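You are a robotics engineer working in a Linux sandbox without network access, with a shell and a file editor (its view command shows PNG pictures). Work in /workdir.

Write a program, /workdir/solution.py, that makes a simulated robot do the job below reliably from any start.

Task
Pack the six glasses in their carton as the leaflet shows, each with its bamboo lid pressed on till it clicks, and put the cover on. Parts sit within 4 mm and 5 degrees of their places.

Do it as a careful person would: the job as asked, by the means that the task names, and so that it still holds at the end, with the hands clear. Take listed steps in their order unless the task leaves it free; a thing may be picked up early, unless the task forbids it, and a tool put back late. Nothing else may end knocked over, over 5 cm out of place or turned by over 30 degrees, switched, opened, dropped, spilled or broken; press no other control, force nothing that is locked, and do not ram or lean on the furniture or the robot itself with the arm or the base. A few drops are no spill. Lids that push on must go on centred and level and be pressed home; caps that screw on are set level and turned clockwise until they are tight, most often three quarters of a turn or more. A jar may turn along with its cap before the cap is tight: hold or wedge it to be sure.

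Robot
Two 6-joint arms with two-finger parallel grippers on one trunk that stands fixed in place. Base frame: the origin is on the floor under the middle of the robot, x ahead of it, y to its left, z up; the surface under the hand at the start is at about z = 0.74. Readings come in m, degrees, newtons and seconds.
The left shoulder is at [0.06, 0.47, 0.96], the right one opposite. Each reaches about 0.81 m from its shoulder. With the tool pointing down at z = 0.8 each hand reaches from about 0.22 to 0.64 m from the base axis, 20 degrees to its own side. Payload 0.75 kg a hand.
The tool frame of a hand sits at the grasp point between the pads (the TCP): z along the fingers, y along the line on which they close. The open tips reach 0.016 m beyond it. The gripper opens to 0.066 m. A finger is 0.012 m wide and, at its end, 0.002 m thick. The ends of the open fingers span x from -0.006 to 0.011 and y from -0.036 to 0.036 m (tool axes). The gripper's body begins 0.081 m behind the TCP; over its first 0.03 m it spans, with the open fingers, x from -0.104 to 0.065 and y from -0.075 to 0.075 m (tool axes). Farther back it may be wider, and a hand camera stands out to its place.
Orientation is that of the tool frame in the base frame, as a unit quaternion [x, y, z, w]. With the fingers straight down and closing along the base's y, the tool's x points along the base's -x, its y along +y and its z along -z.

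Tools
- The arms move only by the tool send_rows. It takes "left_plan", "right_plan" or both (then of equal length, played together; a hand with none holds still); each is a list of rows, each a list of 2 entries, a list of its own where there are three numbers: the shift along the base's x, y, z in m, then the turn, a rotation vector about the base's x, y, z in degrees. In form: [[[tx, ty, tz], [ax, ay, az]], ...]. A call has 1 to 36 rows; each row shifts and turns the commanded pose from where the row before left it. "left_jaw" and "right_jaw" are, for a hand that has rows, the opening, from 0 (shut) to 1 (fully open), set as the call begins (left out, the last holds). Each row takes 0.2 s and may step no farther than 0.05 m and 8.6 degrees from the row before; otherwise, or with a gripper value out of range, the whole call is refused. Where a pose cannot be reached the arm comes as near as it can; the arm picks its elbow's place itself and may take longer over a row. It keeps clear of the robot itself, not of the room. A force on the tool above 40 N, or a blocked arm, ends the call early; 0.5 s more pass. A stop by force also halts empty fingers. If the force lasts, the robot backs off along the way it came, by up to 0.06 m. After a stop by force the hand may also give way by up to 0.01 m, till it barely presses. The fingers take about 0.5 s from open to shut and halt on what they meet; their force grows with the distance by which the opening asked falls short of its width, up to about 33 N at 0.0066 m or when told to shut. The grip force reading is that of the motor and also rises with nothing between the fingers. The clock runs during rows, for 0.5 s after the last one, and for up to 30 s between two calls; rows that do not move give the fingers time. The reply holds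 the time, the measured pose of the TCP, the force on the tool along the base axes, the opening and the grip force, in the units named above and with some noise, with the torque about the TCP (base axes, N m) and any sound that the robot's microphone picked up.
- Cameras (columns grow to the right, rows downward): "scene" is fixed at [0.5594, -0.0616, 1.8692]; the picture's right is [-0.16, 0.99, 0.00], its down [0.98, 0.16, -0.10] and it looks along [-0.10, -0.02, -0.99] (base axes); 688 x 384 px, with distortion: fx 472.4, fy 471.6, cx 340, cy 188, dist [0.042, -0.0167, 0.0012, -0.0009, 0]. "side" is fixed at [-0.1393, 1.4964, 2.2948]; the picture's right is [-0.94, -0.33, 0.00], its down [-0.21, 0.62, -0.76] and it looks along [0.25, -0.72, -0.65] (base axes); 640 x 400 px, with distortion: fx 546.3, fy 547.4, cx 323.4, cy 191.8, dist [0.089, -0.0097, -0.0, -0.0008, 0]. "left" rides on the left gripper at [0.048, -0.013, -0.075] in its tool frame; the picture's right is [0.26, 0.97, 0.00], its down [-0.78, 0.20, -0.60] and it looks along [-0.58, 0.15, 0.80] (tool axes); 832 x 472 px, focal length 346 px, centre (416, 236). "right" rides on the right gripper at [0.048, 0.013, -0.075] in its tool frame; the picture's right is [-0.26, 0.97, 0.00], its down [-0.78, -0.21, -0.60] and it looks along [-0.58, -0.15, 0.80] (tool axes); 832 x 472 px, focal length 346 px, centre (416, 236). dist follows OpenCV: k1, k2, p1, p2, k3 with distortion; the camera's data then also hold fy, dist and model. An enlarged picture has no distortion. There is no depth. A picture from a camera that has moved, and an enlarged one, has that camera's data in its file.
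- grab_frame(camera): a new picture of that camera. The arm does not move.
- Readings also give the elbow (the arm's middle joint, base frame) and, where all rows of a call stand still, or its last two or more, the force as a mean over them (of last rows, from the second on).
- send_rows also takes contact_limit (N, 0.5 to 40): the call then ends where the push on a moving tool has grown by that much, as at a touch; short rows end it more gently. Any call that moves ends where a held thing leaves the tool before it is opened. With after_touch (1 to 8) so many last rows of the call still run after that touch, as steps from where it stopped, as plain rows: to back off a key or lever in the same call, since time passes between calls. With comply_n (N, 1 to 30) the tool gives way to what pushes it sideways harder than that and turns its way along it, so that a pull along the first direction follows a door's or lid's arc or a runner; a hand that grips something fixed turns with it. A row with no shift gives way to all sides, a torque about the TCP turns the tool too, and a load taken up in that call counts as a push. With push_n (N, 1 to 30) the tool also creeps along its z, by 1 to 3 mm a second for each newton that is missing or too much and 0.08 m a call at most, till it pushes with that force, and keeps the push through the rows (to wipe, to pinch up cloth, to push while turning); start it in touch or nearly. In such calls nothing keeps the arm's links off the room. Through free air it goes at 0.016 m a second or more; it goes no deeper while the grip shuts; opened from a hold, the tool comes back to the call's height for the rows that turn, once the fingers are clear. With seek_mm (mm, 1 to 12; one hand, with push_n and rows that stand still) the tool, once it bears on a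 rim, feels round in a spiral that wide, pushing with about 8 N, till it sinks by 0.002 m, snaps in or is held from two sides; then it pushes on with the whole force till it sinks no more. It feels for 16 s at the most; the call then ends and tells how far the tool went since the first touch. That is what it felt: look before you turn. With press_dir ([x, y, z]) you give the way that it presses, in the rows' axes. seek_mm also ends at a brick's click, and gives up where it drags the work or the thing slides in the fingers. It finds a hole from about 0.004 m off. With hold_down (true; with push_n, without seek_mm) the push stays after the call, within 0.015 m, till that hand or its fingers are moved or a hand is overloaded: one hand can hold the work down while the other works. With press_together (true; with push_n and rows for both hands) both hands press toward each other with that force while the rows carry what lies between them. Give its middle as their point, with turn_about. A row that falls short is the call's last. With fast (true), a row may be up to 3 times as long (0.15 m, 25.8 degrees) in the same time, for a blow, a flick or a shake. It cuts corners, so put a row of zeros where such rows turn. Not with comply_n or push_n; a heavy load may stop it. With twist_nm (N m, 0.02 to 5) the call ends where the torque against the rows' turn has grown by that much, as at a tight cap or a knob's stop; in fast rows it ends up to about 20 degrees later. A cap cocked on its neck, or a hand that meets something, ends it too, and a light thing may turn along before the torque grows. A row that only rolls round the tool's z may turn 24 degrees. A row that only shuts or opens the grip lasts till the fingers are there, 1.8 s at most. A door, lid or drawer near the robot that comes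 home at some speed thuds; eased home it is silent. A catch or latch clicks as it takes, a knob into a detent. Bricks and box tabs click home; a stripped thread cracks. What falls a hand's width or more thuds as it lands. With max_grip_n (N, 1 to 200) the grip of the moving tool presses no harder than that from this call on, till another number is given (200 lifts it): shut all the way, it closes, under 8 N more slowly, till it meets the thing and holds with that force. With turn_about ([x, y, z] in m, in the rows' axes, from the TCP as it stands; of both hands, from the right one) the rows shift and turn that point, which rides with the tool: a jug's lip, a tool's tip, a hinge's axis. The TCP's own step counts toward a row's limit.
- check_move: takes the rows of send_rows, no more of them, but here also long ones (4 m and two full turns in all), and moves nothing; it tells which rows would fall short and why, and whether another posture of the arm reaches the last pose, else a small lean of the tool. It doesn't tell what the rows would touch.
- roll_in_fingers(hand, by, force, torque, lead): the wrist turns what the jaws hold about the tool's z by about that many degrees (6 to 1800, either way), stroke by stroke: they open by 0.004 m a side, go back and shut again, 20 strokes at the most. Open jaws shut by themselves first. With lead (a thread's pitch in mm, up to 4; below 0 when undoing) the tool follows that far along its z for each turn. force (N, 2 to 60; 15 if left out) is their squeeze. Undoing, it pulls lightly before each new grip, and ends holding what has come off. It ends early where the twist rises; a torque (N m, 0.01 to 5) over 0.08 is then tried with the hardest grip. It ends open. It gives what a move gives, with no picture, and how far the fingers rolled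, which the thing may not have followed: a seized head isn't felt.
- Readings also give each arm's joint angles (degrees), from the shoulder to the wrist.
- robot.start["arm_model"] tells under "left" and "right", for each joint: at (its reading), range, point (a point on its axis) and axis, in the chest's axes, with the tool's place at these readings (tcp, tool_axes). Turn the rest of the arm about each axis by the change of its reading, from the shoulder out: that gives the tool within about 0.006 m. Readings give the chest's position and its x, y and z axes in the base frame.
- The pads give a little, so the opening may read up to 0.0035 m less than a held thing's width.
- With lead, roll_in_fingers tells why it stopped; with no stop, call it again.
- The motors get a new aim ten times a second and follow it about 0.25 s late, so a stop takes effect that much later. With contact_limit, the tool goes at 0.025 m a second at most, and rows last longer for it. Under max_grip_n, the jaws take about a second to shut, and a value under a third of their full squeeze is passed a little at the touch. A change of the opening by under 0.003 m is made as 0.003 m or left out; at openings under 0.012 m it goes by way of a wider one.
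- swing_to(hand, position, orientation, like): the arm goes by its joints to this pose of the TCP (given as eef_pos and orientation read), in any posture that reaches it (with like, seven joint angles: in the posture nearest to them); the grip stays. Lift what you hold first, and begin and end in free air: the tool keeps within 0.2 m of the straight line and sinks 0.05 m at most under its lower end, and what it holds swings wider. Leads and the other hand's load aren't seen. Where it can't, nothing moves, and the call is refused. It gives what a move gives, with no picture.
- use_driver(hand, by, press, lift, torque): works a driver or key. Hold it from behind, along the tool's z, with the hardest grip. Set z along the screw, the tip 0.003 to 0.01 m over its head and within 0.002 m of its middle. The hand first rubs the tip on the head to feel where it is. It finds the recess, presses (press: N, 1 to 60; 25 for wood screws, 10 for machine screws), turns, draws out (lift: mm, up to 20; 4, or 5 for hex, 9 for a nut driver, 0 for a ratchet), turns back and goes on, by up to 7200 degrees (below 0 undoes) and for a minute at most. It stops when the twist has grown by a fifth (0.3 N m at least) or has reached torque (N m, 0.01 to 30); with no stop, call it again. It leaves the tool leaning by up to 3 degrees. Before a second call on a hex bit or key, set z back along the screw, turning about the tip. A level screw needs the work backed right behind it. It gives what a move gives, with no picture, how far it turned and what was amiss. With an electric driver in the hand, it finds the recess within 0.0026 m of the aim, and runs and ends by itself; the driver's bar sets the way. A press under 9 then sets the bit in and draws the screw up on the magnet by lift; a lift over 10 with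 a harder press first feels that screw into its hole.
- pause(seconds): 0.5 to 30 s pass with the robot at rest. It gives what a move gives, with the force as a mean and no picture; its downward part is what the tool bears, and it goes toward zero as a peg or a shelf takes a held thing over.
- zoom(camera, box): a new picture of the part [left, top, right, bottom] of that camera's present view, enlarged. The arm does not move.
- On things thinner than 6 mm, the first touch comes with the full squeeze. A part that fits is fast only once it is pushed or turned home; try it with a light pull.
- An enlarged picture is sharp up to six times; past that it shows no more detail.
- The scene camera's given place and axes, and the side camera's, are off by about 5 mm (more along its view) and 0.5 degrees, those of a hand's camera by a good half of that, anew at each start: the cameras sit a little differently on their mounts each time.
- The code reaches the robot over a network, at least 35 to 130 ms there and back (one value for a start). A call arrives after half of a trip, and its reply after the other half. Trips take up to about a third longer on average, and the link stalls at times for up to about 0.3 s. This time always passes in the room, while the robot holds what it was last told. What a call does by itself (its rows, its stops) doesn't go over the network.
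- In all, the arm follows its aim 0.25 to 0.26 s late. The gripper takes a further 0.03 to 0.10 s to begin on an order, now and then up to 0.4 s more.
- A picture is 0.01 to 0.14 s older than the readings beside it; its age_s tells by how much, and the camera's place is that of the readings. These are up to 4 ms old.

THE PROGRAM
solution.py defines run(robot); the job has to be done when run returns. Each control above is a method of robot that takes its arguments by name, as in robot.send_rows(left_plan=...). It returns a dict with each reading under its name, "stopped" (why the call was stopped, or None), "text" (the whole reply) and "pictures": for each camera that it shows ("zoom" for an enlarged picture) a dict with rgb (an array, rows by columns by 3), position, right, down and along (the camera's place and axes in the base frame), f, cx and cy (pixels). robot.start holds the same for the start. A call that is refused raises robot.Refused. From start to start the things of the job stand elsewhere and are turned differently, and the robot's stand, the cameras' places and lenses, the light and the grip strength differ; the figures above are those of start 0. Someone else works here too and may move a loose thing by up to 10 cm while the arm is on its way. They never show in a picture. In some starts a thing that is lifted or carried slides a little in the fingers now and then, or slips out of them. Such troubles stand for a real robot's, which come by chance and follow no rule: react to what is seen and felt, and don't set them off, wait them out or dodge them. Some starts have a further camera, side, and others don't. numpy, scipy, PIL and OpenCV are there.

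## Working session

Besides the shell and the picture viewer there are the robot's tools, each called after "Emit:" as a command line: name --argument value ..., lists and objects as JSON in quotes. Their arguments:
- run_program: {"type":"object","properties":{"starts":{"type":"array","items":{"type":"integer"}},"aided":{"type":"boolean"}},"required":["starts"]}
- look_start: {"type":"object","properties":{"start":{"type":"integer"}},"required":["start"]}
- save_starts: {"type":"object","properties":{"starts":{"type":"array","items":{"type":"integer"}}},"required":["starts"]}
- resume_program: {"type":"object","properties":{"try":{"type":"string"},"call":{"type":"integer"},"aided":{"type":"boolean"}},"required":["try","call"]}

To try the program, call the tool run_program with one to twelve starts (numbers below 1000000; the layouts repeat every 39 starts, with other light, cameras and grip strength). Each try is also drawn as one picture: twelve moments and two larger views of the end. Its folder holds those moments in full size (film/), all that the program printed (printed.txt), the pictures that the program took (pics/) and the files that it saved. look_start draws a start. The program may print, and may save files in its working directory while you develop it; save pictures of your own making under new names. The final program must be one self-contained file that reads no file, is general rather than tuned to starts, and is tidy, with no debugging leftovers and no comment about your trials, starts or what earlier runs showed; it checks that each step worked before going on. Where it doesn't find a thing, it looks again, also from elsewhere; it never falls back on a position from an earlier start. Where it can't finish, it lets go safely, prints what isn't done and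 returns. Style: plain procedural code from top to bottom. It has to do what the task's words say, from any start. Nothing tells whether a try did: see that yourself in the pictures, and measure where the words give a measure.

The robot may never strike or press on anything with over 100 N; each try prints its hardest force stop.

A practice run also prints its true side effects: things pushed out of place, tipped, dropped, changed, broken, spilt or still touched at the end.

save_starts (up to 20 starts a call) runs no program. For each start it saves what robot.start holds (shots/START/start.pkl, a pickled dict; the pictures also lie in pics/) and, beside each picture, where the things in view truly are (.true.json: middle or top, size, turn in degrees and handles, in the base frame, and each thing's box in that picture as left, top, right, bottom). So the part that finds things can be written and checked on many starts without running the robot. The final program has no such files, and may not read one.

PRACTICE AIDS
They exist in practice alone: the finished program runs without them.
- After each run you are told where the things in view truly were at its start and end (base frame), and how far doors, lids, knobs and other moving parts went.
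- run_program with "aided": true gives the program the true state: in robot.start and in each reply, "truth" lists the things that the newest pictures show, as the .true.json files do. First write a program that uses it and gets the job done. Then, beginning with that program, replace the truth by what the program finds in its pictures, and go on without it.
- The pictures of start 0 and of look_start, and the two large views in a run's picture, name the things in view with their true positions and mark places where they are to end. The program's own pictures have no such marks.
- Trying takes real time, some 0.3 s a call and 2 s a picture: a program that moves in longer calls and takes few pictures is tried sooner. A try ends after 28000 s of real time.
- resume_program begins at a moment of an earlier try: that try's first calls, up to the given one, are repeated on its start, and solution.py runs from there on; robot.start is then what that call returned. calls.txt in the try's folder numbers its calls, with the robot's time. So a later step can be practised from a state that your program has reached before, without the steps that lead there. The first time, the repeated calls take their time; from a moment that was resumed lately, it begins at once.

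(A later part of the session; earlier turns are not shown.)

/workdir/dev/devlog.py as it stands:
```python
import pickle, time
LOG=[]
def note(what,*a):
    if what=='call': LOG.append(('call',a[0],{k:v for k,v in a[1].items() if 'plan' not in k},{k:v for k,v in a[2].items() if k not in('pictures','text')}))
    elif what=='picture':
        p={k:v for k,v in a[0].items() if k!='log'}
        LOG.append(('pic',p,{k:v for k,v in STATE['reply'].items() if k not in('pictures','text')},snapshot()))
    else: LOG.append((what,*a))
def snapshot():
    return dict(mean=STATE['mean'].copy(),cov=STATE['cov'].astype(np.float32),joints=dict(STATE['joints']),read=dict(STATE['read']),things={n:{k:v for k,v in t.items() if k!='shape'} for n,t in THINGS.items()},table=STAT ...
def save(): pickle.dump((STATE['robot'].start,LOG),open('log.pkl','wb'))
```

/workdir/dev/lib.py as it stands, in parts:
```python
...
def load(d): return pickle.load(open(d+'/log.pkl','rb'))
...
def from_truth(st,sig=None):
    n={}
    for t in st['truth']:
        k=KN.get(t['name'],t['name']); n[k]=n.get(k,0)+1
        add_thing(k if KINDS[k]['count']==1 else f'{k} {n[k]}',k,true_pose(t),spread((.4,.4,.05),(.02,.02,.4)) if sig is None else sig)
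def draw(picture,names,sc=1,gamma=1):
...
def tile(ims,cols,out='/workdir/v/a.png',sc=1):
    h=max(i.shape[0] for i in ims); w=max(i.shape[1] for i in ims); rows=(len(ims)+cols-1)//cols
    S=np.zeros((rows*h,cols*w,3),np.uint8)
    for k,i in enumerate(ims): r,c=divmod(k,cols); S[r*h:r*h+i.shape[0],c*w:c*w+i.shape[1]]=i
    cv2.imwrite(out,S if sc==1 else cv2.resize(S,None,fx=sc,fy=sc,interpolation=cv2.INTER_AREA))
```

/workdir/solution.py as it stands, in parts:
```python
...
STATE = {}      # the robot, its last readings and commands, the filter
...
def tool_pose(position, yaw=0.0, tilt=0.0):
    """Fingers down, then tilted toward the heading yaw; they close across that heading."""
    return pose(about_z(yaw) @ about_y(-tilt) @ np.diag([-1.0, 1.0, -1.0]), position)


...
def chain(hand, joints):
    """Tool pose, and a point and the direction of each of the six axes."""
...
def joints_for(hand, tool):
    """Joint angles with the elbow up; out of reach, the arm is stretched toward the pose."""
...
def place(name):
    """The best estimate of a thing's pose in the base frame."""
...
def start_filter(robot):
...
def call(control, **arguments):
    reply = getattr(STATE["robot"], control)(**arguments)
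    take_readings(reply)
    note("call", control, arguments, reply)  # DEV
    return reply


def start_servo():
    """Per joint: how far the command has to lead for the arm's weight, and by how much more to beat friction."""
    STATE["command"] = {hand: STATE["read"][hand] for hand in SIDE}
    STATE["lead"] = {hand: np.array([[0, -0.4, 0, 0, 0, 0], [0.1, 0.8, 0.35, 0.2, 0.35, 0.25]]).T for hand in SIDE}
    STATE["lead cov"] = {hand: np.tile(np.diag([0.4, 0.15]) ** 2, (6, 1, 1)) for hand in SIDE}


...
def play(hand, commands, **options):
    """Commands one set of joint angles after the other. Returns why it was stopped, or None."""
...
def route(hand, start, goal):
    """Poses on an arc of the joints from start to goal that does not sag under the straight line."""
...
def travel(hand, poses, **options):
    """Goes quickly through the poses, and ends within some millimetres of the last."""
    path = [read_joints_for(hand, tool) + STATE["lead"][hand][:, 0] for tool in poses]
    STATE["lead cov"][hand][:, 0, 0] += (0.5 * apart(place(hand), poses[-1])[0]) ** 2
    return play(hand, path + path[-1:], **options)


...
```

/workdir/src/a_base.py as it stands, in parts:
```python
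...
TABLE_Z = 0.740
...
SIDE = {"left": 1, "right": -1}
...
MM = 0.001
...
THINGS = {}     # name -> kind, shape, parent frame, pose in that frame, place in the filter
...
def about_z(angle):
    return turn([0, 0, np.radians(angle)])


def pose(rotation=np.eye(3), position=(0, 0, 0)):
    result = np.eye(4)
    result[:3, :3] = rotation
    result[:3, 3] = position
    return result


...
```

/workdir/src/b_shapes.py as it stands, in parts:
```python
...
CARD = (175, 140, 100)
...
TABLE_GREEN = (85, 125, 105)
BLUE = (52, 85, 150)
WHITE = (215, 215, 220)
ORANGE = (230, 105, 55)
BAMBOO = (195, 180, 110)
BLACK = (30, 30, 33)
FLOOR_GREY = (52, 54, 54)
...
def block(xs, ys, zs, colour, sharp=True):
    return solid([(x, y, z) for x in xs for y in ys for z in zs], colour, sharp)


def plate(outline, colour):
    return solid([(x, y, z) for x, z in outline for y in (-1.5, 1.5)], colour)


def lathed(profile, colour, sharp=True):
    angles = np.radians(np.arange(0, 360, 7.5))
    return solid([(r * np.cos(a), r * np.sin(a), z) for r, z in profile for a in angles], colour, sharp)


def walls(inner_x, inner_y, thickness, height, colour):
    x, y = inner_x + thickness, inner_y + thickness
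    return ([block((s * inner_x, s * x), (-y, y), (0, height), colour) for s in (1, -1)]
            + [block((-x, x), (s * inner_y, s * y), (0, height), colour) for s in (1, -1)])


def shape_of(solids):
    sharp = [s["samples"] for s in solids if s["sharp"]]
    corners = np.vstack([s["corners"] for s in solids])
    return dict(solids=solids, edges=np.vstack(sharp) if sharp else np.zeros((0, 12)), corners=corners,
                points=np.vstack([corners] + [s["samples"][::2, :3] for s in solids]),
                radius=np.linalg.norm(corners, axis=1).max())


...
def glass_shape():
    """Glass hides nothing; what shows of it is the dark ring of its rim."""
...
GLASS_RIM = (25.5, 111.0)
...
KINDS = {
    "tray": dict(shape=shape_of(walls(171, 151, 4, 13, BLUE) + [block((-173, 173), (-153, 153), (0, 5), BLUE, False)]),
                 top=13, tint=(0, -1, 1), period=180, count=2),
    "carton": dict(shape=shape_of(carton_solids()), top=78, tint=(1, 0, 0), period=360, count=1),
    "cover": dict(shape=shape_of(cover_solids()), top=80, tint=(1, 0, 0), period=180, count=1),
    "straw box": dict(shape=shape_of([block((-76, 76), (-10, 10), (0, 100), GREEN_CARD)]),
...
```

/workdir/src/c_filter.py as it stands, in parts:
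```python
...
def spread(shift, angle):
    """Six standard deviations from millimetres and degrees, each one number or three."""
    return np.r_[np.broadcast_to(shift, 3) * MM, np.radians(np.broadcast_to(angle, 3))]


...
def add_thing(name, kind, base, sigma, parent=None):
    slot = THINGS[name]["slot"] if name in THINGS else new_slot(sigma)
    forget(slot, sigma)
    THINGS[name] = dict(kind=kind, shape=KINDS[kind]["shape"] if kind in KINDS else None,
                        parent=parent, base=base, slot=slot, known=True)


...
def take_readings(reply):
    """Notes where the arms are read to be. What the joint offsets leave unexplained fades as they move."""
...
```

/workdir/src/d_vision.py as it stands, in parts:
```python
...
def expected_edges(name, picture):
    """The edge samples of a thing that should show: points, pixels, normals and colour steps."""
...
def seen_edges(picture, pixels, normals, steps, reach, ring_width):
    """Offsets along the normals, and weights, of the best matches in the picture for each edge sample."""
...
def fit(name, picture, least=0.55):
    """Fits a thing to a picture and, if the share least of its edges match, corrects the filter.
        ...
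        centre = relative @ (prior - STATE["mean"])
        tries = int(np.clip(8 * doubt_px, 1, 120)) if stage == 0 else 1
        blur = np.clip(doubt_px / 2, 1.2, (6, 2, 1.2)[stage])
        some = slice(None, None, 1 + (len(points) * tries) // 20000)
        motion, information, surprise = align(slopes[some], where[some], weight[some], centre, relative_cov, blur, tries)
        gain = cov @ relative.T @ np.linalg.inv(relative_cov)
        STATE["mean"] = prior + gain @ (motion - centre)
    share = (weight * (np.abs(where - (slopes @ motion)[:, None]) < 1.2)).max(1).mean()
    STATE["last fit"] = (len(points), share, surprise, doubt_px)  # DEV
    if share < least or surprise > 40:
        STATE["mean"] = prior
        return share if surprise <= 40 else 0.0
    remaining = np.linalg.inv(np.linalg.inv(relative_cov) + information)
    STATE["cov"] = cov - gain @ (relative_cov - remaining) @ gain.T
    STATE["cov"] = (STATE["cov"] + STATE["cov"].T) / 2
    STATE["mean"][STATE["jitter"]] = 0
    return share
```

```bash
cd /workdir && python3 - <<'E'
import pickle,numpy as np,glob,cv2
np.set_printoptions(precision=2,suppress=True,linewidth=190)
D=pickle.load(open(sorted(glob.glob('runs/*/D.pkl'))[-1],'rb'))
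for d in D[:22]: print(d[0],d[1],d[3],d[4],d[5]*1e3)
for j in range(6):
    E=[d for d in D if d[0]==j]
    print(j,'cmd ',np.array([d[2][j] for d in E])); print('  read',np.array([d[3][j] for d in E])); print('  others sd',np.std(np.diff([d[3] for d in E],axis=0),0))
E
```

```text
pause 10.6 [ 0.11  0.33  0.75 -0.08 -0.16  0.12] [ 0.1   0.43  0.66  0.   -0.18  0.  ] [-1.9 -1.4 -6.9]
pause 11.6 [ 0.11  0.36  0.69 -0.08 -0.13  0.11] [ 0.1   0.43  0.66  0.   -0.18  0.  ] [-1.8 -1.3 -6.9]
pause 12.7 [ 0.11  0.36  0.69 -0.08 -0.13  0.11] [ 0.1   0.43  0.66  0.   -0.18  0.  ] [-1.8 -1.3 -6.9]
pause 13.7 [ 0.11  0.4   0.62 -0.08 -0.1   0.11] [ 0.1   0.53  0.56  0.   -0.18  0.  ] [-1.7 -1.2 -6.9]
pause 14.8 [ 0.11  0.4   0.62 -0.08 -0.1   0.11] [ 0.1   0.53  0.56  0.   -0.18  0.  ] [-1.7 -1.2 -6.9]
pause 15.8 [ 0.1   0.41  0.6  -0.08 -0.09  0.1 ] [ 0.1   0.53  0.56  0.   -0.08  0.  ] [-1.6 -1.2 -6.9]
pause 16.8 [ 0.11  0.44  0.56 -0.08 -0.08  0.11] [ 0.1   0.53  0.56  0.   -0.08  0.  ] [-1.6 -1.1 -6.9]
pause 17.9 [ 0.1   0.45  0.55 -0.08 -0.08  0.1 ] [ 0.1   0.53  0.56  0.   -0.08  0.  ] [-1.5 -1.1 -7. ]
pause 28.4 [ 0.05  0.58  0.49  0.01 -0.08  0.05] [ 0.    0.63  0.36  0.   -0.08  0.  ] [-1.3 -1.  -7.8]
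pause 39.0 [ 0.09  0.64  0.48 -0.05 -0.03  0.09] [0.   0.73 0.36 0.   0.02 0.  ] [-1.5 -1.  -8.3]
pause 49.5 [ 0.04  0.7   0.47  0.04 -0.02  0.04] [0.   0.83 0.36 0.1  0.02 0.  ] [-1.4 -1.1 -8.8]
pause 60.0 [ 0.05  0.86  0.3  -0.03  0.08  0.05] [0.   0.93 0.36 0.1  0.02 0.  ] [-1.1 -1.  -9.4]
zero 60.8 [ 0.05  0.86  0.3  -0.03  0.08  0.05] [0.   0.93 0.36 0.1  0.02 0.  ] [-1.1 -1.  -9.4]
zero 61.5 [ 0.05  0.86  0.3  -0.03  0.08  0.05] [0.   0.93 0.36 0.1  0.02 0.  ] [-1.1 -1.  -9.4]
zero 62.3 [ 0.05  0.86  0.3  -0.03  0.08  0.05] [0.   0.93 0.36 0.1  0.02 0.  ] [-1.1 -1.  -9.4]
zero 63.0 [ 0.05  0.86  0.31 -0.03  0.06  0.05] [0.   0.93 0.36 0.1  0.02 0.  ] [-1.1 -1.  -9.5]
zero 63.8 [ 0.05  0.86  0.31 -0.03  0.06  0.05] [0.   0.93 0.36 0.1  0.02 0.  ] [-1.1 -1.  -9.5]
zero 64.5 [ 0.05  0.86  0.31 -0.03  0.06  0.05] [0.   0.93 0.36 0.1  0.02 0.  ] [-1.1 -1.  -9.5]
zero 65.3 [ 0.05  0.86  0.31 -0.03  0.06  0.05] [0.   0.93 0.36 0.1  0.02 0.  ] [-1.1 -1.  -9.5]
zero 66.1 [ 0.05  0.86  0.33 -0.03  0.05  0.05] [0.   0.93 0.36 0.1  0.02 0.  ] [-1.1 -1.  -9.6]
zero 66.8 [ 0.05  0.86  0.33 -0.03  0.05  0.05] [0.   0.93 0.36 0.1  0.02 0.  ] [-1.1 -1.  -9.6]
zero 67.6 [ 0.04  0.88  0.3  -0.03  0.06  0.04] [0.   0.93 0.36 0.1  0.02 0.  ] [-1.  -1.  -9.6]
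0 cmd  [ 0.08  0.17  0.25  0.33  0.42  0.5   0.42  0.33  0.25  0.17  0.08  0.   -0.08 -0.17 -0.25 -0.33 -0.42 -0.5  -0.42 -0.33 -0.25 -0.17 -0.08  0.  ]
  read [ 0.05  0.05  0.13  0.26  0.28  0.32  0.41  0.41  0.39  0.38  0.27  0.25  0.06  0.06 -0.06 -0.11 -0.21 -0.23 -0.22 -0.22 -0.23 -0.22 -0.13 -0.13]
  others sd [0.07 0.06 0.16 0.03 0.15 0.06]
1 cmd  [ 0.25  0.5   0.75  1.    1.25  1.5   1.25  1.    0.75  0.5   0.25  0.   -0.25 -0.5  -0.75 -1.   -1.25 -1.5  -1.25 -1.   -0.75 -0.5  -0.25  0.  ]
  read [0.92 0.89 1.21 1.25 1.58 1.98 1.92 1.94 1.92 1.92 1.92 1.93 1.64 1.64 1.56 1.5  0.89 0.65 0.63 0.58 0.53 0.53 0.59 0.47]
  others sd [0.02 0.2  0.21 0.07 0.29 0.05]
2 cmd  [ 0.15  0.3   0.45  0.6   0.75  0.9   0.75  0.6   0.45  0.3   0.15  0.   -0.15 -0.3  -0.45 -0.6  -0.75 -0.9  -0.75 -0.6  -0.45 -0.3  -0.15  0.  ]
  read [ 0.81  0.81  0.88  1.19  1.17  1.13  1.15  1.22  1.24  0.55  0.39  0.39  0.39  0.36  0.06 -0.15 -0.47 -0.55 -0.73 -0.12  0.23  0.19  0.19  0.21]
  others sd [0.03 0.07 0.24 0.09 0.16 0.03]
3 cmd  [ 0.12  0.23  0.35  0.47  0.58  0.7   0.58  0.47  0.35  0.23  0.12  0.   -0.12 -0.23 -0.35 -0.47 -0.58 -0.7  -0.58 -0.47 -0.35 -0.23 -0.12  0.  ]
  read [ 0.11  0.11  0.2   0.36  0.36  0.61  0.61  0.64  0.64  0.35  0.35  0.35  0.35 -0.25 -0.25 -0.28 -0.28 -0.28 -0.28 -0.28 -0.28 -0.28 -0.28 -0.06]
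  others sd [0.01 0.03 0.07 0.16 0.13 0.03]
4 cmd  [ 0.15  0.3   0.45  0.6   0.75  0.9   0.75  0.6   0.45  0.3   0.15  0.   -0.15 -0.3  -0.45 -0.6  -0.75 -0.9  -0.75 -0.6  -0.45 -0.3  -0.15  0.  ]
  read [ 0.16  0.01 -0.03  0.88  0.88  0.73  0.69  0.82  0.66  0.66  0.15  0.15 -0.06 -0.06 -0.2  -0.46 -0.43 -0.87 -0.87 -1.03 -0.64 -0.62 -0.3  -0.14]
  others sd [0.02 0.06 0.15 0.1  0.28 0.05]
5 cmd  [ 0.12  0.23  0.35  0.47  0.58  0.7   0.58  0.47  0.35  0.23  0.12  0.   -0.12 -0.23 -0.35 -0.47 -0.58 -0.7  -0.58 -0.47 -0.35 -0.23 -0.12  0.  ]
  read [ 0.03  0.02  0.36  0.36  0.37  0.37  0.34  0.34  0.35  0.35  0.14  0.09  0.09  0.09  0.09 -0.22 -0.22 -0.45 -0.45 -0.56 -0.56 -0.56 -0.22 -0.18]
  others sd [0.01 0.04 0.07 0.03 0.08 0.14]
```

```bash
cd /workdir && python3 - <<'E'
import pickle,numpy as np,glob,cv2
np.set_printoptions(precision=2,suppress=True,linewidth=220)
D=pickle.load(open(sorted(glob.glob('runs/*/D.pkl'))[-1],'rb'))
for j in (0,1,2,4):
    E=[d for d in D if d[0]==j]
    print(j,'cmd ',np.array([d[2][j] for d in E]))
    for k in sorted({j,1,2,4}): print('  raw',k,np.array([d[4][k] for d in E]))
    print('  dz   ',np.array([d[5][2]*1e3 for d in E]))
E
grep -n "" runs/012_start0/calls.txt | sed -n 28,32p | cut -c1-300
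```

```text
0 cmd  [ 0.08  0.17  0.25  0.33  0.42  0.5   0.42  0.33  0.25  0.17  0.08  0.   -0.08 -0.17 -0.25 -0.33 -0.42 -0.5  -0.42 -0.33 -0.25 -0.17 -0.08  0.  ]
  raw 0 [ 0.   0.   0.1  0.3  0.3  0.3  0.4  0.4  0.4  0.4  0.3  0.2  0.   0.  -0.1 -0.2 -0.2 -0.2 -0.2 -0.3 -0.3 -0.3 -0.2 -0.2]
  raw 1 [0.93 0.93 0.93 0.93 0.93 0.93 0.93 0.93 0.93 0.93 0.93 0.93 0.93 0.93 0.93 0.93 0.93 0.93 0.93 0.93 0.93 0.93 0.93 0.93]
  raw 2 [0.36 0.26 0.36 0.36 0.36 0.76 0.86 0.86 0.76 0.76 0.66 0.66 0.46 0.46 0.46 0.46 0.36 0.36 0.36 0.26 0.26 0.26 0.26 0.26]
  raw 4 [ 0.02  0.02  0.02 -0.08 -0.08 -0.48 -0.48 -0.48 -0.28 -0.28 -0.28 -0.18 -0.08 -0.08 -0.08 -0.08 -0.08  0.02  0.02  0.02  0.02  0.02  0.02  0.02]
  dz    [ -9.6  -9.6  -9.6  -9.7  -9.8 -12.2 -12.3 -12.3 -12.2 -12.1 -11.6 -11.2 -10.6 -10.5 -10.3 -10.1 -10.   -9.9  -9.8  -9.7  -9.7  -9.6  -9.7  -9.7]
1 cmd  [ 0.25  0.5   0.75  1.    1.25  1.5   1.25  1.    0.75  0.5   0.25  0.   -0.25 -0.5  -0.75 -1.   -1.25 -1.5  -1.25 -1.   -0.75 -0.5  -0.25  0.  ]
  raw 1 [1.03 1.03 1.33 1.33 1.73 2.03 2.03 2.13 2.13 2.13 2.03 2.03 1.73 1.73 1.73 1.63 1.03 0.73 0.73 0.73 0.63 0.63 0.63 0.63]
  raw 2 [ 0.66  0.66  0.56  0.46  0.46  0.46  0.26  0.26  0.06  0.16  0.06 -0.14  0.46  0.16  0.16 -0.24 -0.04  0.06  0.26  0.36  0.46  0.46  0.46  0.56]
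  raw 4 [-0.38 -0.08  0.02  0.02  0.02  0.02  0.32  0.32  0.22 -0.08  0.42  0.42 -0.28  0.32  0.22  0.62  0.22  0.12 -0.08 -0.18  0.02  0.02  0.02 -0.38]
  dz    [-11.8 -11.8 -14.7 -14.7 -17.7 -20.8 -19.9 -19.8 -18.7 -19.3 -18.5 -17.3 -17.8 -16.1 -15.8 -13.1  -8.6  -6.6  -7.3  -7.8  -8.1  -8.   -8.   -8.5]
2 cmd  [ 0.15  0.3   0.45  0.6   0.75  0.9   0.75  0.6   0.45  0.3   0.15  0.   -0.15 -0.3  -0.45 -0.6  -0.75 -0.9  -0.75 -0.6  -0.45 -0.3  -0.15  0.  ]
  raw 1 [0.63 0.73 0.73 0.73 0.73 0.73 0.73 0.73 0.73 0.83 0.93 0.93 0.93 0.93 0.93 0.93 0.93 0.93 0.93 0.93 0.93 0.93 0.93 0.93]
  raw 2 [ 0.56  0.56  0.66  1.06  1.06  1.06  1.06  0.96  0.96  0.46  0.26  0.26  0.26  0.26  0.06 -0.34 -0.74 -0.74 -0.74 -0.24  0.16  0.16  0.16  0.06]
  raw 4 [-0.18 -0.18 -0.08 -0.18  0.12  0.12  0.12  0.32  0.22  0.32  0.32  0.32  0.32  0.12  0.12  0.32  0.52  0.42  0.22 -0.18 -0.38 -0.08  0.02  0.02]
  dz    [ -8.7  -8.7  -9.4 -11.2 -11.6 -11.6 -11.7 -10.8 -10.8  -9.4  -9.6  -9.6  -9.6  -9.4  -8.3  -6.4  -4.5  -4.5  -4.6  -7.1  -8.9  -8.6  -8.9  -8.9]
4 cmd  [ 0.15  0.3   0.45  0.6   0.75  0.9   0.75  0.6   0.45  0.3   0.15  0.   -0.15 -0.3  -0.45 -0.6  -0.75 -0.9  -0.75 -0.6  -0.45 -0.3  -0.15  0.  ]
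  raw 1 [1.03 1.03 1.03 1.03 1.03 1.03 1.03 1.03 1.03 1.03 1.03 1.03 1.03 1.03 1.03 1.03 1.03 1.03 1.03 1.03 1.03 1.03 1.03 1.03]
  raw 2 [0.16 0.36 0.36 0.16 0.16 0.26 0.26 0.26 0.26 0.26 0.36 0.36 0.36 0.36 0.36 0.26 0.26 0.36 0.36 0.56 0.56 0.56 0.56 0.56]
  raw 4 [ 0.32  0.12  0.12  0.82  0.82  0.72  0.72  0.72  0.72  0.72  0.22  0.22 -0.18 -0.18 -0.18 -0.38 -0.38 -0.98 -0.98 -0.98 -0.58 -0.58 -0.28 -0.28]
  dz    [ -9.7 -10.6 -10.7  -9.9  -9.9 -10.1 -10.2 -10.3 -10.4 -10.4 -10.8 -10.8 -11.3 -11.3 -11.2 -10.1 -10.1 -10.8 -10.8 -11.9 -11.8 -11.8 -11.6 -11.6]
28:28 69.8 s send_rows
29:29 70.6 s send_rows
30:30 71.3 s send_rows
31:31 72.1 s send_rows
32:32 72.8 s send_rows
```

```bash
cd /workdir && cat > dev/e7.py <<'E'
def run(robot):
    start_filter(robot); start_servo()
    h='right'; G=tool_pose([0.36,-0.04,0.92],0)
    P=tool_pose([0.22,0.72,1.08],0); travel('left',route('left',place('left'),P))
    travel(h,route(h,place(h),G))
    def swing(G): call('swing_to',hand=h,position=G[:3,3].tolist(),orientation=Rotation.from_matrix(G[:3,:3]).as_quat().tolist()); STATE['command'][h]=G
    swing(G); q0=joints_for(h,G); D=[]; rng=np.random.default_rng(0)
    band=np.array([0.1,0.8,0.35,0.2,0.35,0.25]); w=np.array([0,-1.1,-0.3,0,0,0])
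    for mode in ('rows1','rows3','swing','slow'):
        for k in range(24):
            q=np.delete(STATE['reply'][h+'_joint angles'],2); s=np.where(rng.normal(0,0.5,6)+q0-q>0,1,-1); d=rng.uniform(0.1,0.6,6)
            c=q+s*(d+band)+w; t=STATE['reply']['time']
            if mode=='swing': swing(chain(h,c)[0])
            elif mode=='slow': play(h,[q+s*(d*f+band)+w for f in (0,.2,.4,.6,.8,1,1)])
            else: play(h,[c]*int(mode[-1]))
            q1=np.delete(STATE['reply'][h+'_joint angles'],2); dt=STATE['reply']['time']-t
            call('pause',seconds=0.5)
            D.append((mode,s,d,c-q1,c-np.delete(STATE['reply'][h+'_joint angles'],2),dt))
            play(h,[q1+w])
    pickle.dump(D,open('D.pkl','wb'))
E
cat src/[a-z]_*.py dev/devlog.py dev/e7.py > solution.py
```

```text
(no output)
```

Emit:
run_program --starts '[0]' --aided true

```text
start 0: the program ran to its end; ended at 294 s after 291 calls; force stops 0; side effects: none; picture: runs/013_start0/film.png
truly, at the start (base frame, m): six-cell carton middle [0.476, -0.124, 0.779], turned -177.0 degrees; small can glass middle [0.461, 0.271, 0.801], turned 90.0 degrees; small can glass middle [0.462, 0.176, 0.801], turned 130.0 degrees; small can glass middle [0.462, 0.081, 0.801], turned 170.0 degrees; small can glass middle [0.547, 0.271, 0.801], turned -150.0 degrees; small can glass middle [0.721, 0.109, 0.796], turned -178.0 degrees; small can glass middle [0.548, 0.081, 0.801], turned -70.0 degrees; long divider middle [0.385, -0.435, 0.785], turned -90.0 degrees; short divider middle [0.347, -0.435, 0.785], turned -90.0 degrees; short divider middle [0.309, -0.435, 0.785], turned -90.0 degrees; straw box middle [0.51, -0.582, 0.795], turned 0.0 degrees; brush tube middle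 [0.35, -0.575, 0.801], turned 90.0 degrees; carton cover middle [0.51, -0.43, 0.796], turned -90.0 degrees; small bamboo lid middle [0.375, 0.27, 0.753], turned 90.0 degrees; small bamboo lid middle [0.376, 0.175, 0.753], turned 145.0 degrees; small bamboo lid middle [0.376, 0.08, 0.753], turned -160.0 degrees
truly, at the end (base frame, m): six-cell carton middle [0.476, -0.124, 0.779], turned -177.0 degrees; small can glass middle [0.461, 0.271, 0.801], turned 90.0 degrees; small can glass middle [0.462, 0.176, 0.801], turned 130.0 degrees; small can glass middle [0.462, 0.081, 0.801], turned 170.0 degrees; small can glass middle [0.547, 0.271, 0.801], turned -150.0 degrees; small can glass middle [0.721, 0.109, 0.796], turned -178.0 degrees; small can glass middle [0.548, 0.081, 0.801], turned -70.0 degrees; long divider middle [0.385, -0.435, 0.785], turned -90.0 degrees; short divider middle [0.347, -0.435, 0.785], turned -90.0 degrees; short divider middle [0.309, -0.435, 0.785], turned -90.0 degrees; straw box middle [0.51, -0.582, 0.795], turned 0.0 degrees; brush tube middle [0.35, -0.575, 0.801], turned 90.0 degrees; carton cover middle [0.51, -0.43, 0.796], turned -90.0 degrees; small bamboo lid middle [0.375, 0.27, 0.753], turned 90.0 degrees; small bamboo lid middle [0.376, 0.175, 0.753], turned 145.0 degrees; small bamboo lid middle [0.376, 0.08, 0.753], turned -160.0 degrees
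```

```bash
cd /workdir && python3 - <<'E'
import pickle,numpy as np,glob,cv2
np.set_printoptions(precision=2,suppress=True,linewidth=190)
D=pickle.load(open(sorted(glob.glob('runs/*/D.pkl'))[-1],'rb'))
for m in ('rows1','rows3','swing','slow'):
    E=[d for d in D if d[0]==m]; S=np.array([e[1] for e in E]); d=np.array([e[2] for e in E])
    for k in (3,4):
        Y=np.array([e[k] for e in E]); o=[]
        for j in range(6):
            A=np.c_[np.ones(len(E)),S[:,j]]; c=np.linalg.lstsq(A,Y[:,j],rcond=None)[0]; o.append([*c,(Y[:,j]-A@c).std()])
        o=np.array(o).T; print(m,k,'dt',np.mean([e[5] for e in E]).round(2),'bias',o[0],'band',o[1],'sd',o[2])
E
```

```text
rows1 3 dt 0.76 bias [ 0.02 -1.3  -0.22 -0.07 -0.09  0.06] band [0.15 0.89 0.37 0.16 0.24 0.21] sd [0.07 0.11 0.28 0.12 0.26 0.13]
rows1 4 dt 0.76 bias [ 0.01 -1.3  -0.2  -0.07 -0.1   0.06] band [0.13 0.85 0.32 0.13 0.2  0.19] sd [0.07 0.11 0.28 0.11 0.23 0.13]
rows3 3 dt 1.16 bias [ 0.05 -1.33 -0.13 -0.05 -0.17  0.06] band [0.11 0.84 0.2  0.09 0.13 0.21] sd [0.06 0.13 0.26 0.1  0.19 0.12]
rows3 4 dt 1.16 bias [ 0.05 -1.32 -0.14 -0.05 -0.16  0.06] band [0.11 0.83 0.18 0.08 0.12 0.21] sd [0.06 0.12 0.25 0.1  0.19 0.12]
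swing 3 dt 0.77 bias [ 0.03 -1.29 -0.26 -0.08 -0.06  0.11] band [0.13 0.88 0.41 0.2  0.19 0.2 ] sd [0.07 0.1  0.18 0.14 0.19 0.13]
swing 4 dt 0.77 bias [ 0.01 -1.29 -0.32 -0.05 -0.02  0.09] band [0.1  0.85 0.26 0.14 0.12 0.15] sd [0.07 0.11 0.16 0.12 0.18 0.11]
slow 3 dt 1.95 bias [ 0.07 -1.31 -0.46 -0.04  0.03  0.13] band [0.13 0.75 0.04 0.14 0.05 0.21] sd [0.06 0.15 0.18 0.11 0.23 0.15]
slow 4 dt 1.95 bias [ 0.07 -1.3  -0.44 -0.03  0.03  0.15] band [0.13 0.73 0.02 0.13 0.06 0.19] sd [0.06 0.15 0.18 0.1  0.23 0.15]
```

```bash
cd /workdir/dev && cat >> lib.py <<'E'
def note(*a): pass
def add_table(x0=230):
    KINDS['table']=dict(shape=shape_of([block((x0,1000),(-800,600),(700,740),TABLE_GREEN,False)])); add_thing('table','table',np.eye(4),spread(.01,.001))
E
cat > b4.py <<'E'
from lib import *
st,L=load(sys.argv[1]); start_filter(types.SimpleNamespace(start=st)); from_truth(st); add_table()
c=place('cover')[:3,3]; add_thing('tray 1','tray',pose(about_z(0),[c[0]-0.065,c[1]-0.035,TABLE_Z]),spread((8,8,.01),(.01,.01,1)))
c=place('glass 2')[:3,3]; add_thing('tray 2','tray',pose(about_z(0),[c[0]-0.04,c[1],TABLE_Z]),spread((8,8,.01),(.01,.01,1)))
ims=[]
for e in L:
    if e[0]!='pic' or e[2]=='side' or e[1]=='park': continue
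    _,tag,h,p,r,_=e; take_readings(r); p['camera']=h+' camera'; t=time.time(); o=''
    names=[n for n in THINGS if THINGS[n]['kind'] in KINDS and n!='table']
    names.sort(key=lambda n:-len(expected_edges(n,p)[0])*(0.1 if 'glass' in n else 0.01 if 'tray' in n else 1))
    for n in [h]*(h in SIDE)+names:
        s=fit(n,p)
        if s is not None: o+=' | %s %d %.2f %.0f'%(n.replace(' divider','').replace(' ',''),*STATE['last fit'][:3])
    print(tag,h,round(time.time()-t,1),o)
    if tag.endswith('z') or h=='scene': ims.append(draw(p,names,gamma=0.8))
pickle.dump(ims,open('/tmp/ims.pkl','wb'))
tile(ims[1:7],2)
print(place('tray 1')[:3,3]-place('cover')[:3,3])
E
python3 b4.py ../runs/008_start20
```

```text
carton scene 0.3  | carton 221 0.93 1 | short1 132 0.96 2 | short2 152 0.96 1 | lid3 106 0.81 4 | long 90 0.95 1 | glass3 93 0.99 3 | tray1 93 0.89 1
rtray scene 0.3  | long 379 0.85 0 | cover 292 1.00 1 | short1 290 0.92 1 | short2 290 0.95 1 | strawbox 267 0.88 1 | carton 188 0.86 1 | brushtube 151 0.78 0 | tray1 187 0.54 3 | tray2 79 0.87 2
ltray scene 0.3  | carton 191 0.92 0 | lid1 125 0.80 1 | lid2 125 0.81 1 | lid3 125 0.84 1 | glass1 120 0.78 2 | glass2 120 0.93 1 | glass3 120 0.93 1 | glass4 120 0.80 2 | glass5 120 0.94 1 | glass6 120 1.00 0 | tray2 261 0.74 2 | tray1 22 0.99 0
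div right 0.4  | right 96 0.96 0 | short2 248 0.90 0 | cover 141 0.75 76 | strawbox 191 0.81 3 | long 114 0.90 5 | short1 94 0.99 1 | brushtube 49 0.31 3 | carton 89 0.78 4 | tray1 77 0.52 10
divz right 0.2  | right 20 0.89 4 | short2 233 0.83 3 | short1 69 1.00 2 | long 53 0.98 2
long right 0.3  | right 95 0.92 1 | long 352 0.89 13 | short1 255 0.96 1 | cover 239 0.37 6 | brushtube 137 0.73 3 | short2 189 0.90 1 | strawbox 159 0.93 6 | carton 70 0.74 1 | tray1 59 0.45 2
longz right 0.3  | right 35 0.88 2 | long 331 0.86 2 | short1 255 0.93 3 | cover 81 0.27 2 | short2 70 1.00 0 | strawbox 24 0.72 3
tube right 0.4  | right 95 0.91 2 | cover 183 0.84 15 | brushtube 150 0.29 2 | short2 116 0.94 63 | short1 88 0.16 1 | strawbox 80 0.42 23 | long 69 0.51 16 | carton 40 0.52 9 | tray1 44 0.57 5
tubez right 0.3  | right 32 0.76 2 | brushtube 184 0.31 2 | long 54 0.22 5 | strawbox 39 0.16 2 | short1 25 0.26 2 | short2 21 0.19 1 | tray1 16 0.94 0
cover right 0.3  | right 93 0.99 2 | cover 256 0.81 16 | strawbox 101 0.82 17 | carton 125 0.59 35
coverz right 0.2  | right 34 0.94 1 | cover 134 0.76 12
straw right 0.3  | right 93 0.99 1 | cover 218 0.83 5 | strawbox 146 0.44 8 | tray1 50 0.56 1
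strawz right 0.3  | right 34 0.94 1 | cover 155 0.71 15 | strawbox 104 0.51 6
carton right 0.5  | right 95 0.93 1 | cover 175 0.88 7 | carton 133 0.93 40 | lid3 47 0.95 1 | lid2 32 0.88 1 | glass1 120 0.00 0 | glass2 120 0.05 2 | glass3 120 0.10 5 | glass4 120 0.01 1 | glass5 120 0.12 3 | glass6 120 0.02 0 | tray2 118 0.59 4
cartonz right 0.3  | right 38 0.80 1 | carton 108 0.98 10
carton right 0.5  | right 95 0.93 1 | long 233 0.92 4 | cover 211 0.50 3 | carton 202 0.94 5 | short1 184 0.85 2 | short2 116 0.68 1 | lid3 92 0.75 9 | strawbox 21 1.00 0 | tray2 22 0.95 1
cartonz right 0.3  | right 39 0.86 2 | carton 165 0.93 6 | cover 19 1.00 14 | tray2 24 0.84 0
glass left 0.4  | left 95 0.98 4 | carton 120 0.96 5 | lid2 32 1.00 3 | lid3 37 1.00 1 | glass2 120 0.36 10 | glass5 120 0.14 2 | glass6 120 0.01 1 | glass4 79 0.00 0 | glass1 88 0.35 6 | tray2 267 0.49 1
glassz left 0.3  | left 30 0.94 3 | glass2 104 0.47 11 | glass1 53 0.39 7 | tray2 107 0.36 4
glass left 0.4  | left 95 0.99 1 | carton 127 0.99 8 | lid3 47 0.90 3 | lid2 20 0.95 3 | glass1 120 0.74 5 | glass2 120 0.82 1 | glass5 120 0.43 2 | glass6 120 0.02 3 | glass4 47 0.57 3 | tray2 254 0.46 1
glassz left 0.2  | left 26 0.96 1 | glass2 120 0.82 1 | glass1 37 0.95 2
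lid left 0.5  | left 95 0.98 2 | lid1 94 0.74 7 | lid2 58 0.66 1 | carton 30 0.48 7 | glass1 120 0.00 0 | glass2 120 0.15 3 | glass4 120 0.02 0 | glass5 120 0.06 1 | glass6 120 0.00 0 | glass3 86 0.18 2 | tray2 147 0.85 0
lidz left 0.2  | lid1 47 0.54 23 | lid2 22 0.41 5
lid left 0.4  | left 95 0.93 1 | lid1 101 0.86 25 | lid3 52 0.68 11 | lid2 51 0.81 1 | glass1 120 0.32 8 | glass4 120 0.07 2 | glass5 120 0.40 1 | glass2 42 0.68 2 | tray2 233 0.70 0
lidz left 0.2  | lid1 68 0.77 1
carton left 0.5  | left 95 0.91 1 | cover 413 0.75 21 | strawbox 180 0.46 58 | carton 138 0.86 39 | long 167 0.84 15 | brushtube 33 0.58 35 | glass3 24 0.58 1 | tray1 26 0.75 15
cartonz left 0.2  | left 37 0.76 2 | carton 99 0.94 27
[-0.07  -0.035 -0.005]
```

View /workdir/v/a.png

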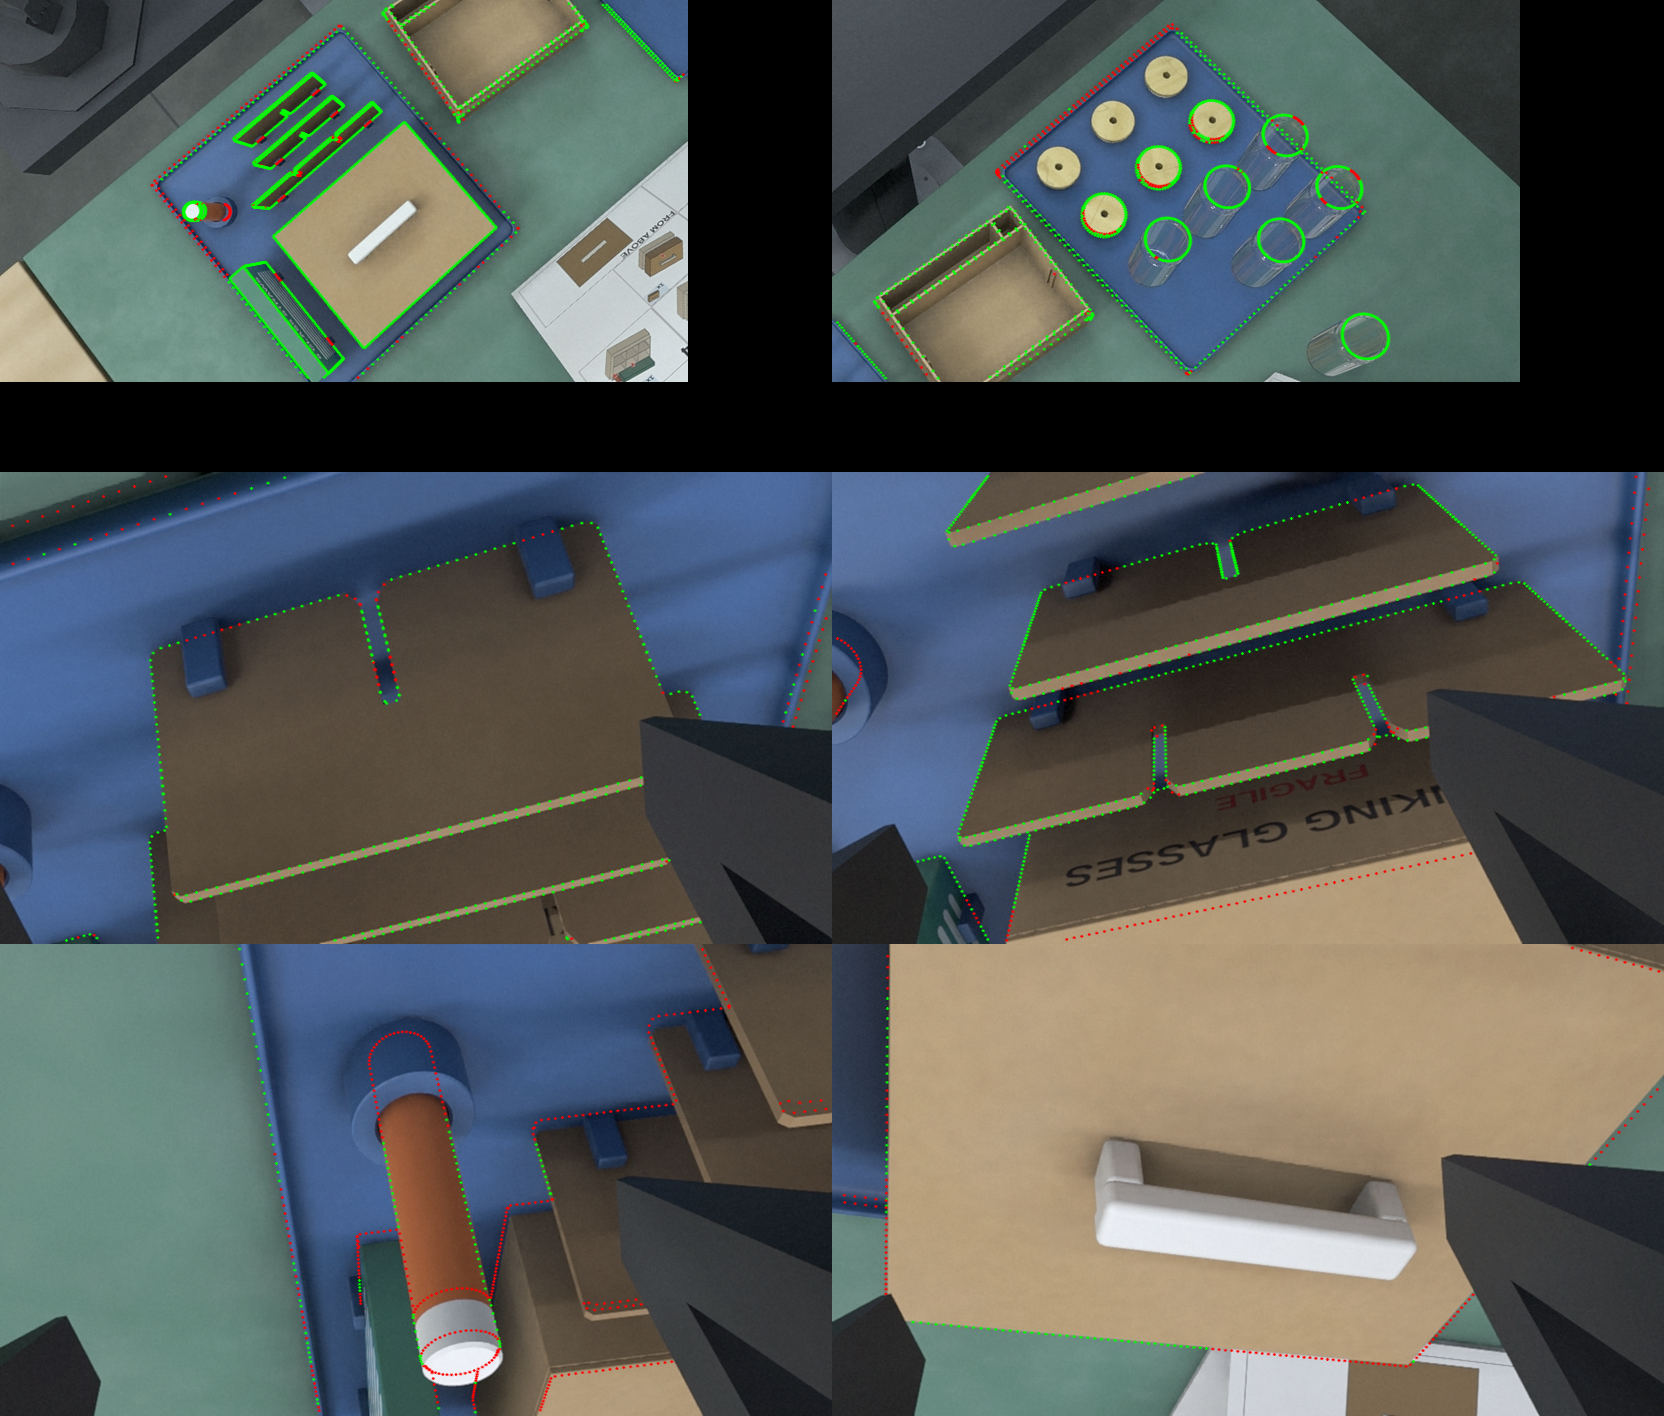

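```bash
cd /workdir/dev && cat > b5.py <<'E'
from lib import *
from scipy.optimize import minimize
import copy
def gather(d,trusted):
    st,L=load(d); start_filter(types.SimpleNamespace(start=st)); from_truth(st); add_table()
    c=place('cover'); add_thing('tray 1','tray',c@pose(about_z(90),[0.035,-0.07,-0.005]),spread((5,5,.01),(.01,.01,1)))
    c=place('glass 2')[:3,3]; add_thing('tray 2','tray',pose(about_z(0),[c[0]-0.04,c[1],TABLE_Z]),spread((8,8,.01),(.01,.01,1)))
    P=[]
    for rep in range(2):
      for e in L:
        if e[0]!='pic' or e[2]=='side' or e[1]=='park': continue
        _,tag,h,p,r,_=e; take_readings(r); p['camera']=h+' camera'
        names=[n for n in THINGS if THINGS[n]['kind'] in trusted]
        names.sort(key=lambda n:-len(expected_edges(n,p)[0])*(0.01 if 'tray' in n else 1))
        for n in [h]*(h in SIDE)+names: fit(n,p)
        if rep and (tag.endswith('z') or h=='scene'): P.append((p,dict(STATE),copy.copy(STATE['mean']),STATE['cov'].copy(),dict(STATE['joints']),{n:dict(t) for n,t in THINGS.items()}))
    return P
def cost(P,kind,shape,tags=None):
    c=0;n=0
    for p,S,m,C,j,T in P:
        STATE.update(S); STATE['joints']=j; THINGS.clear(); THINGS.update({n:dict(t) for n,t in T.items()})
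        for name,t in THINGS.items():
            if t['kind']==kind: t['shape']=shape
        for name,t in THINGS.items():
            if t['kind']!=kind or (id(p),name) in SKIP: continue
            STATE['mean']=m.copy(); STATE['cov']=C.copy()
            s=fit(name,p,0.0)
            if s is None or (kind=='glass' and s<0.6 and FIRST): SKIP.add((id(p),name)); continue
            X,u,nn,st=expected_edges(name,p)
            if len(X)<5: continue
            rw=int(p['f']/np.linalg.norm(X[0]-place(p['camera'])[:3,3])*1.3*MM+1.5) if kind=='glass' else 0
            wh,w=seen_edges(p,u,nn,st,6,rw)
            c+=-(w*(np.exp(-wh**2/2)+0.3*np.exp(-wh**2/18))).max(1).mean()+0.004*min(STATE['last fit'][2],40); n+=1
    return c/n
def longd(v):
    w,mw,md,sd,ch=v
    return [plate([(x * s, z) for x, z in ((92-ch, 0), (92, ch), (92, 80-sd)) for s in (1, -1)], CARD),plate([(x * s, z) for x, z in ((31.5-w, 30), (31.5-w, 80-md), (31.5-mw, 80)) for s in (1, -1)], CARD)]+[plate([(s * x, z) for x, z in ((31.5+w, 30), (31.5+w, 80-md), (31.5+mw, 80), (92-ch, 80), (92, 80-ch), (92, 30))],CARD) for s in (1, -1)]
def shortd(v):
    w,mw,md,sd,ch=v
    return [plate([(x * s, z) for x, z in ((60.5, sd), (60.5, 80-ch), (60.5-ch, 80)) for s in (1, -1)], CARD)]+[plate([(s * x, z) for x, z in ((w, 50), (w, md), (mw, 0), (60.5-ch, 0), (60.5, ch), (60.5, 50))],CARD) for s in (1, -1)]
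JOBS={
'cover':(lambda v:[block((-100.5, 100.5), (-82.5, 82.5), (0, v[0]), CARD),block((-45, 45), (-8, 8), (94, 102.5), WHITE, False)],[76.]),
'cover2':(lambda v:[block((-100.5, 100.5), (-82.5, 82.5), (0, COVER_H), CARD),block((-v[0], v[0]), (-v[1], v[1]), (v[2], v[3]), WHITE)],[44.,7,93,102.]),
'long divider':(longd,[2.2,6.5,4.5,40,2]),'short divider':(shortd,[2.2,6.5,4.5,40,2]),
'brush tube':(lambda v:[lathed([(v[0], 0), (v[0], v[1]+2)], ORANGE),lathed([(v[2], v[1]), (v[2], 112-v[3]), (v[2]-v[3], 112)], WHITE)],[10,98,10.5,0.8]),
'lid':(lambda v:[lathed([(27.5, v[0]), (27.5, 17-v[1]), (27.5-v[1], 17)], BAMBOO),lathed([(24, 0), (24, 10)], FLOOR_GREY, False),lathed([(v[2], 16), (v[2], 17.05)], BLACK)],[8,1,4.]),
'tray':(lambda v:walls(v[0]-4,v[1]-4,4,v[2],BLUE)+[block((-v[0]+2,v[0]-2),(-v[1]+2,v[1]-2),(0,5),BLUE,False)],[173,153,13.]),
'glass':(None,[25.5,111.]),
}
COVER_H=float(os.environ.get('CH',76))
trusted=sys.argv[1].split(',')
P=gather('../runs/008_start20',trusted)+gather('../runs/008_start8',trusted)
for job in sys.argv[2].split(','):
    b,v=JOBS[job]; kind=job.strip('2'); SKIP=set(); FIRST=True; v=np.array(v,float)
    def f(v):
        global GLASS_RIM
        if kind=='glass': GLASS_RIM=v; return cost(P,kind,glass_shape())
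        return cost(P,kind,shape_of(b(v)))
    best=f(v); FIRST=False; best=c0=f(v)
    for step in (2,1,0.5,0.25):
        for i in range(len(v)):
            for s in (1,-1):
                while True:
                    u=v.copy(); u[i]+=s*step
                    if u[i]<=0.1: break
                    c=f(u)
                    if c<best-1e-4: best,v=c,u
                    else: break
    print(job,v,round(c0,3),round(best,3),flush=True)
E
T="carton,long divider,short divider,straw box"
(python3 b5.py "$T" "cover,brush tube,lid,glass" & python3 b5.py "$T" "long divider,short divider,tray"; wait)
```

```text
cover [76.25] -1.017 -1.024
brush tube [10.25 98.25 10.75  0.55] -0.675 -0.924
long divider [ 0.2  8.5  2.5 38.   2. ] -1.073 -1.092
lid [9.25 0.25 4.5 ] -0.86 -0.967
short divider [ 2.2   5.25  6.5  40.5   1.75] -1.089 -1.095
glass [ 27.5  110.75] -0.981 -0.982
tray [175.5 155.   15. ] -0.736 -0.939
```

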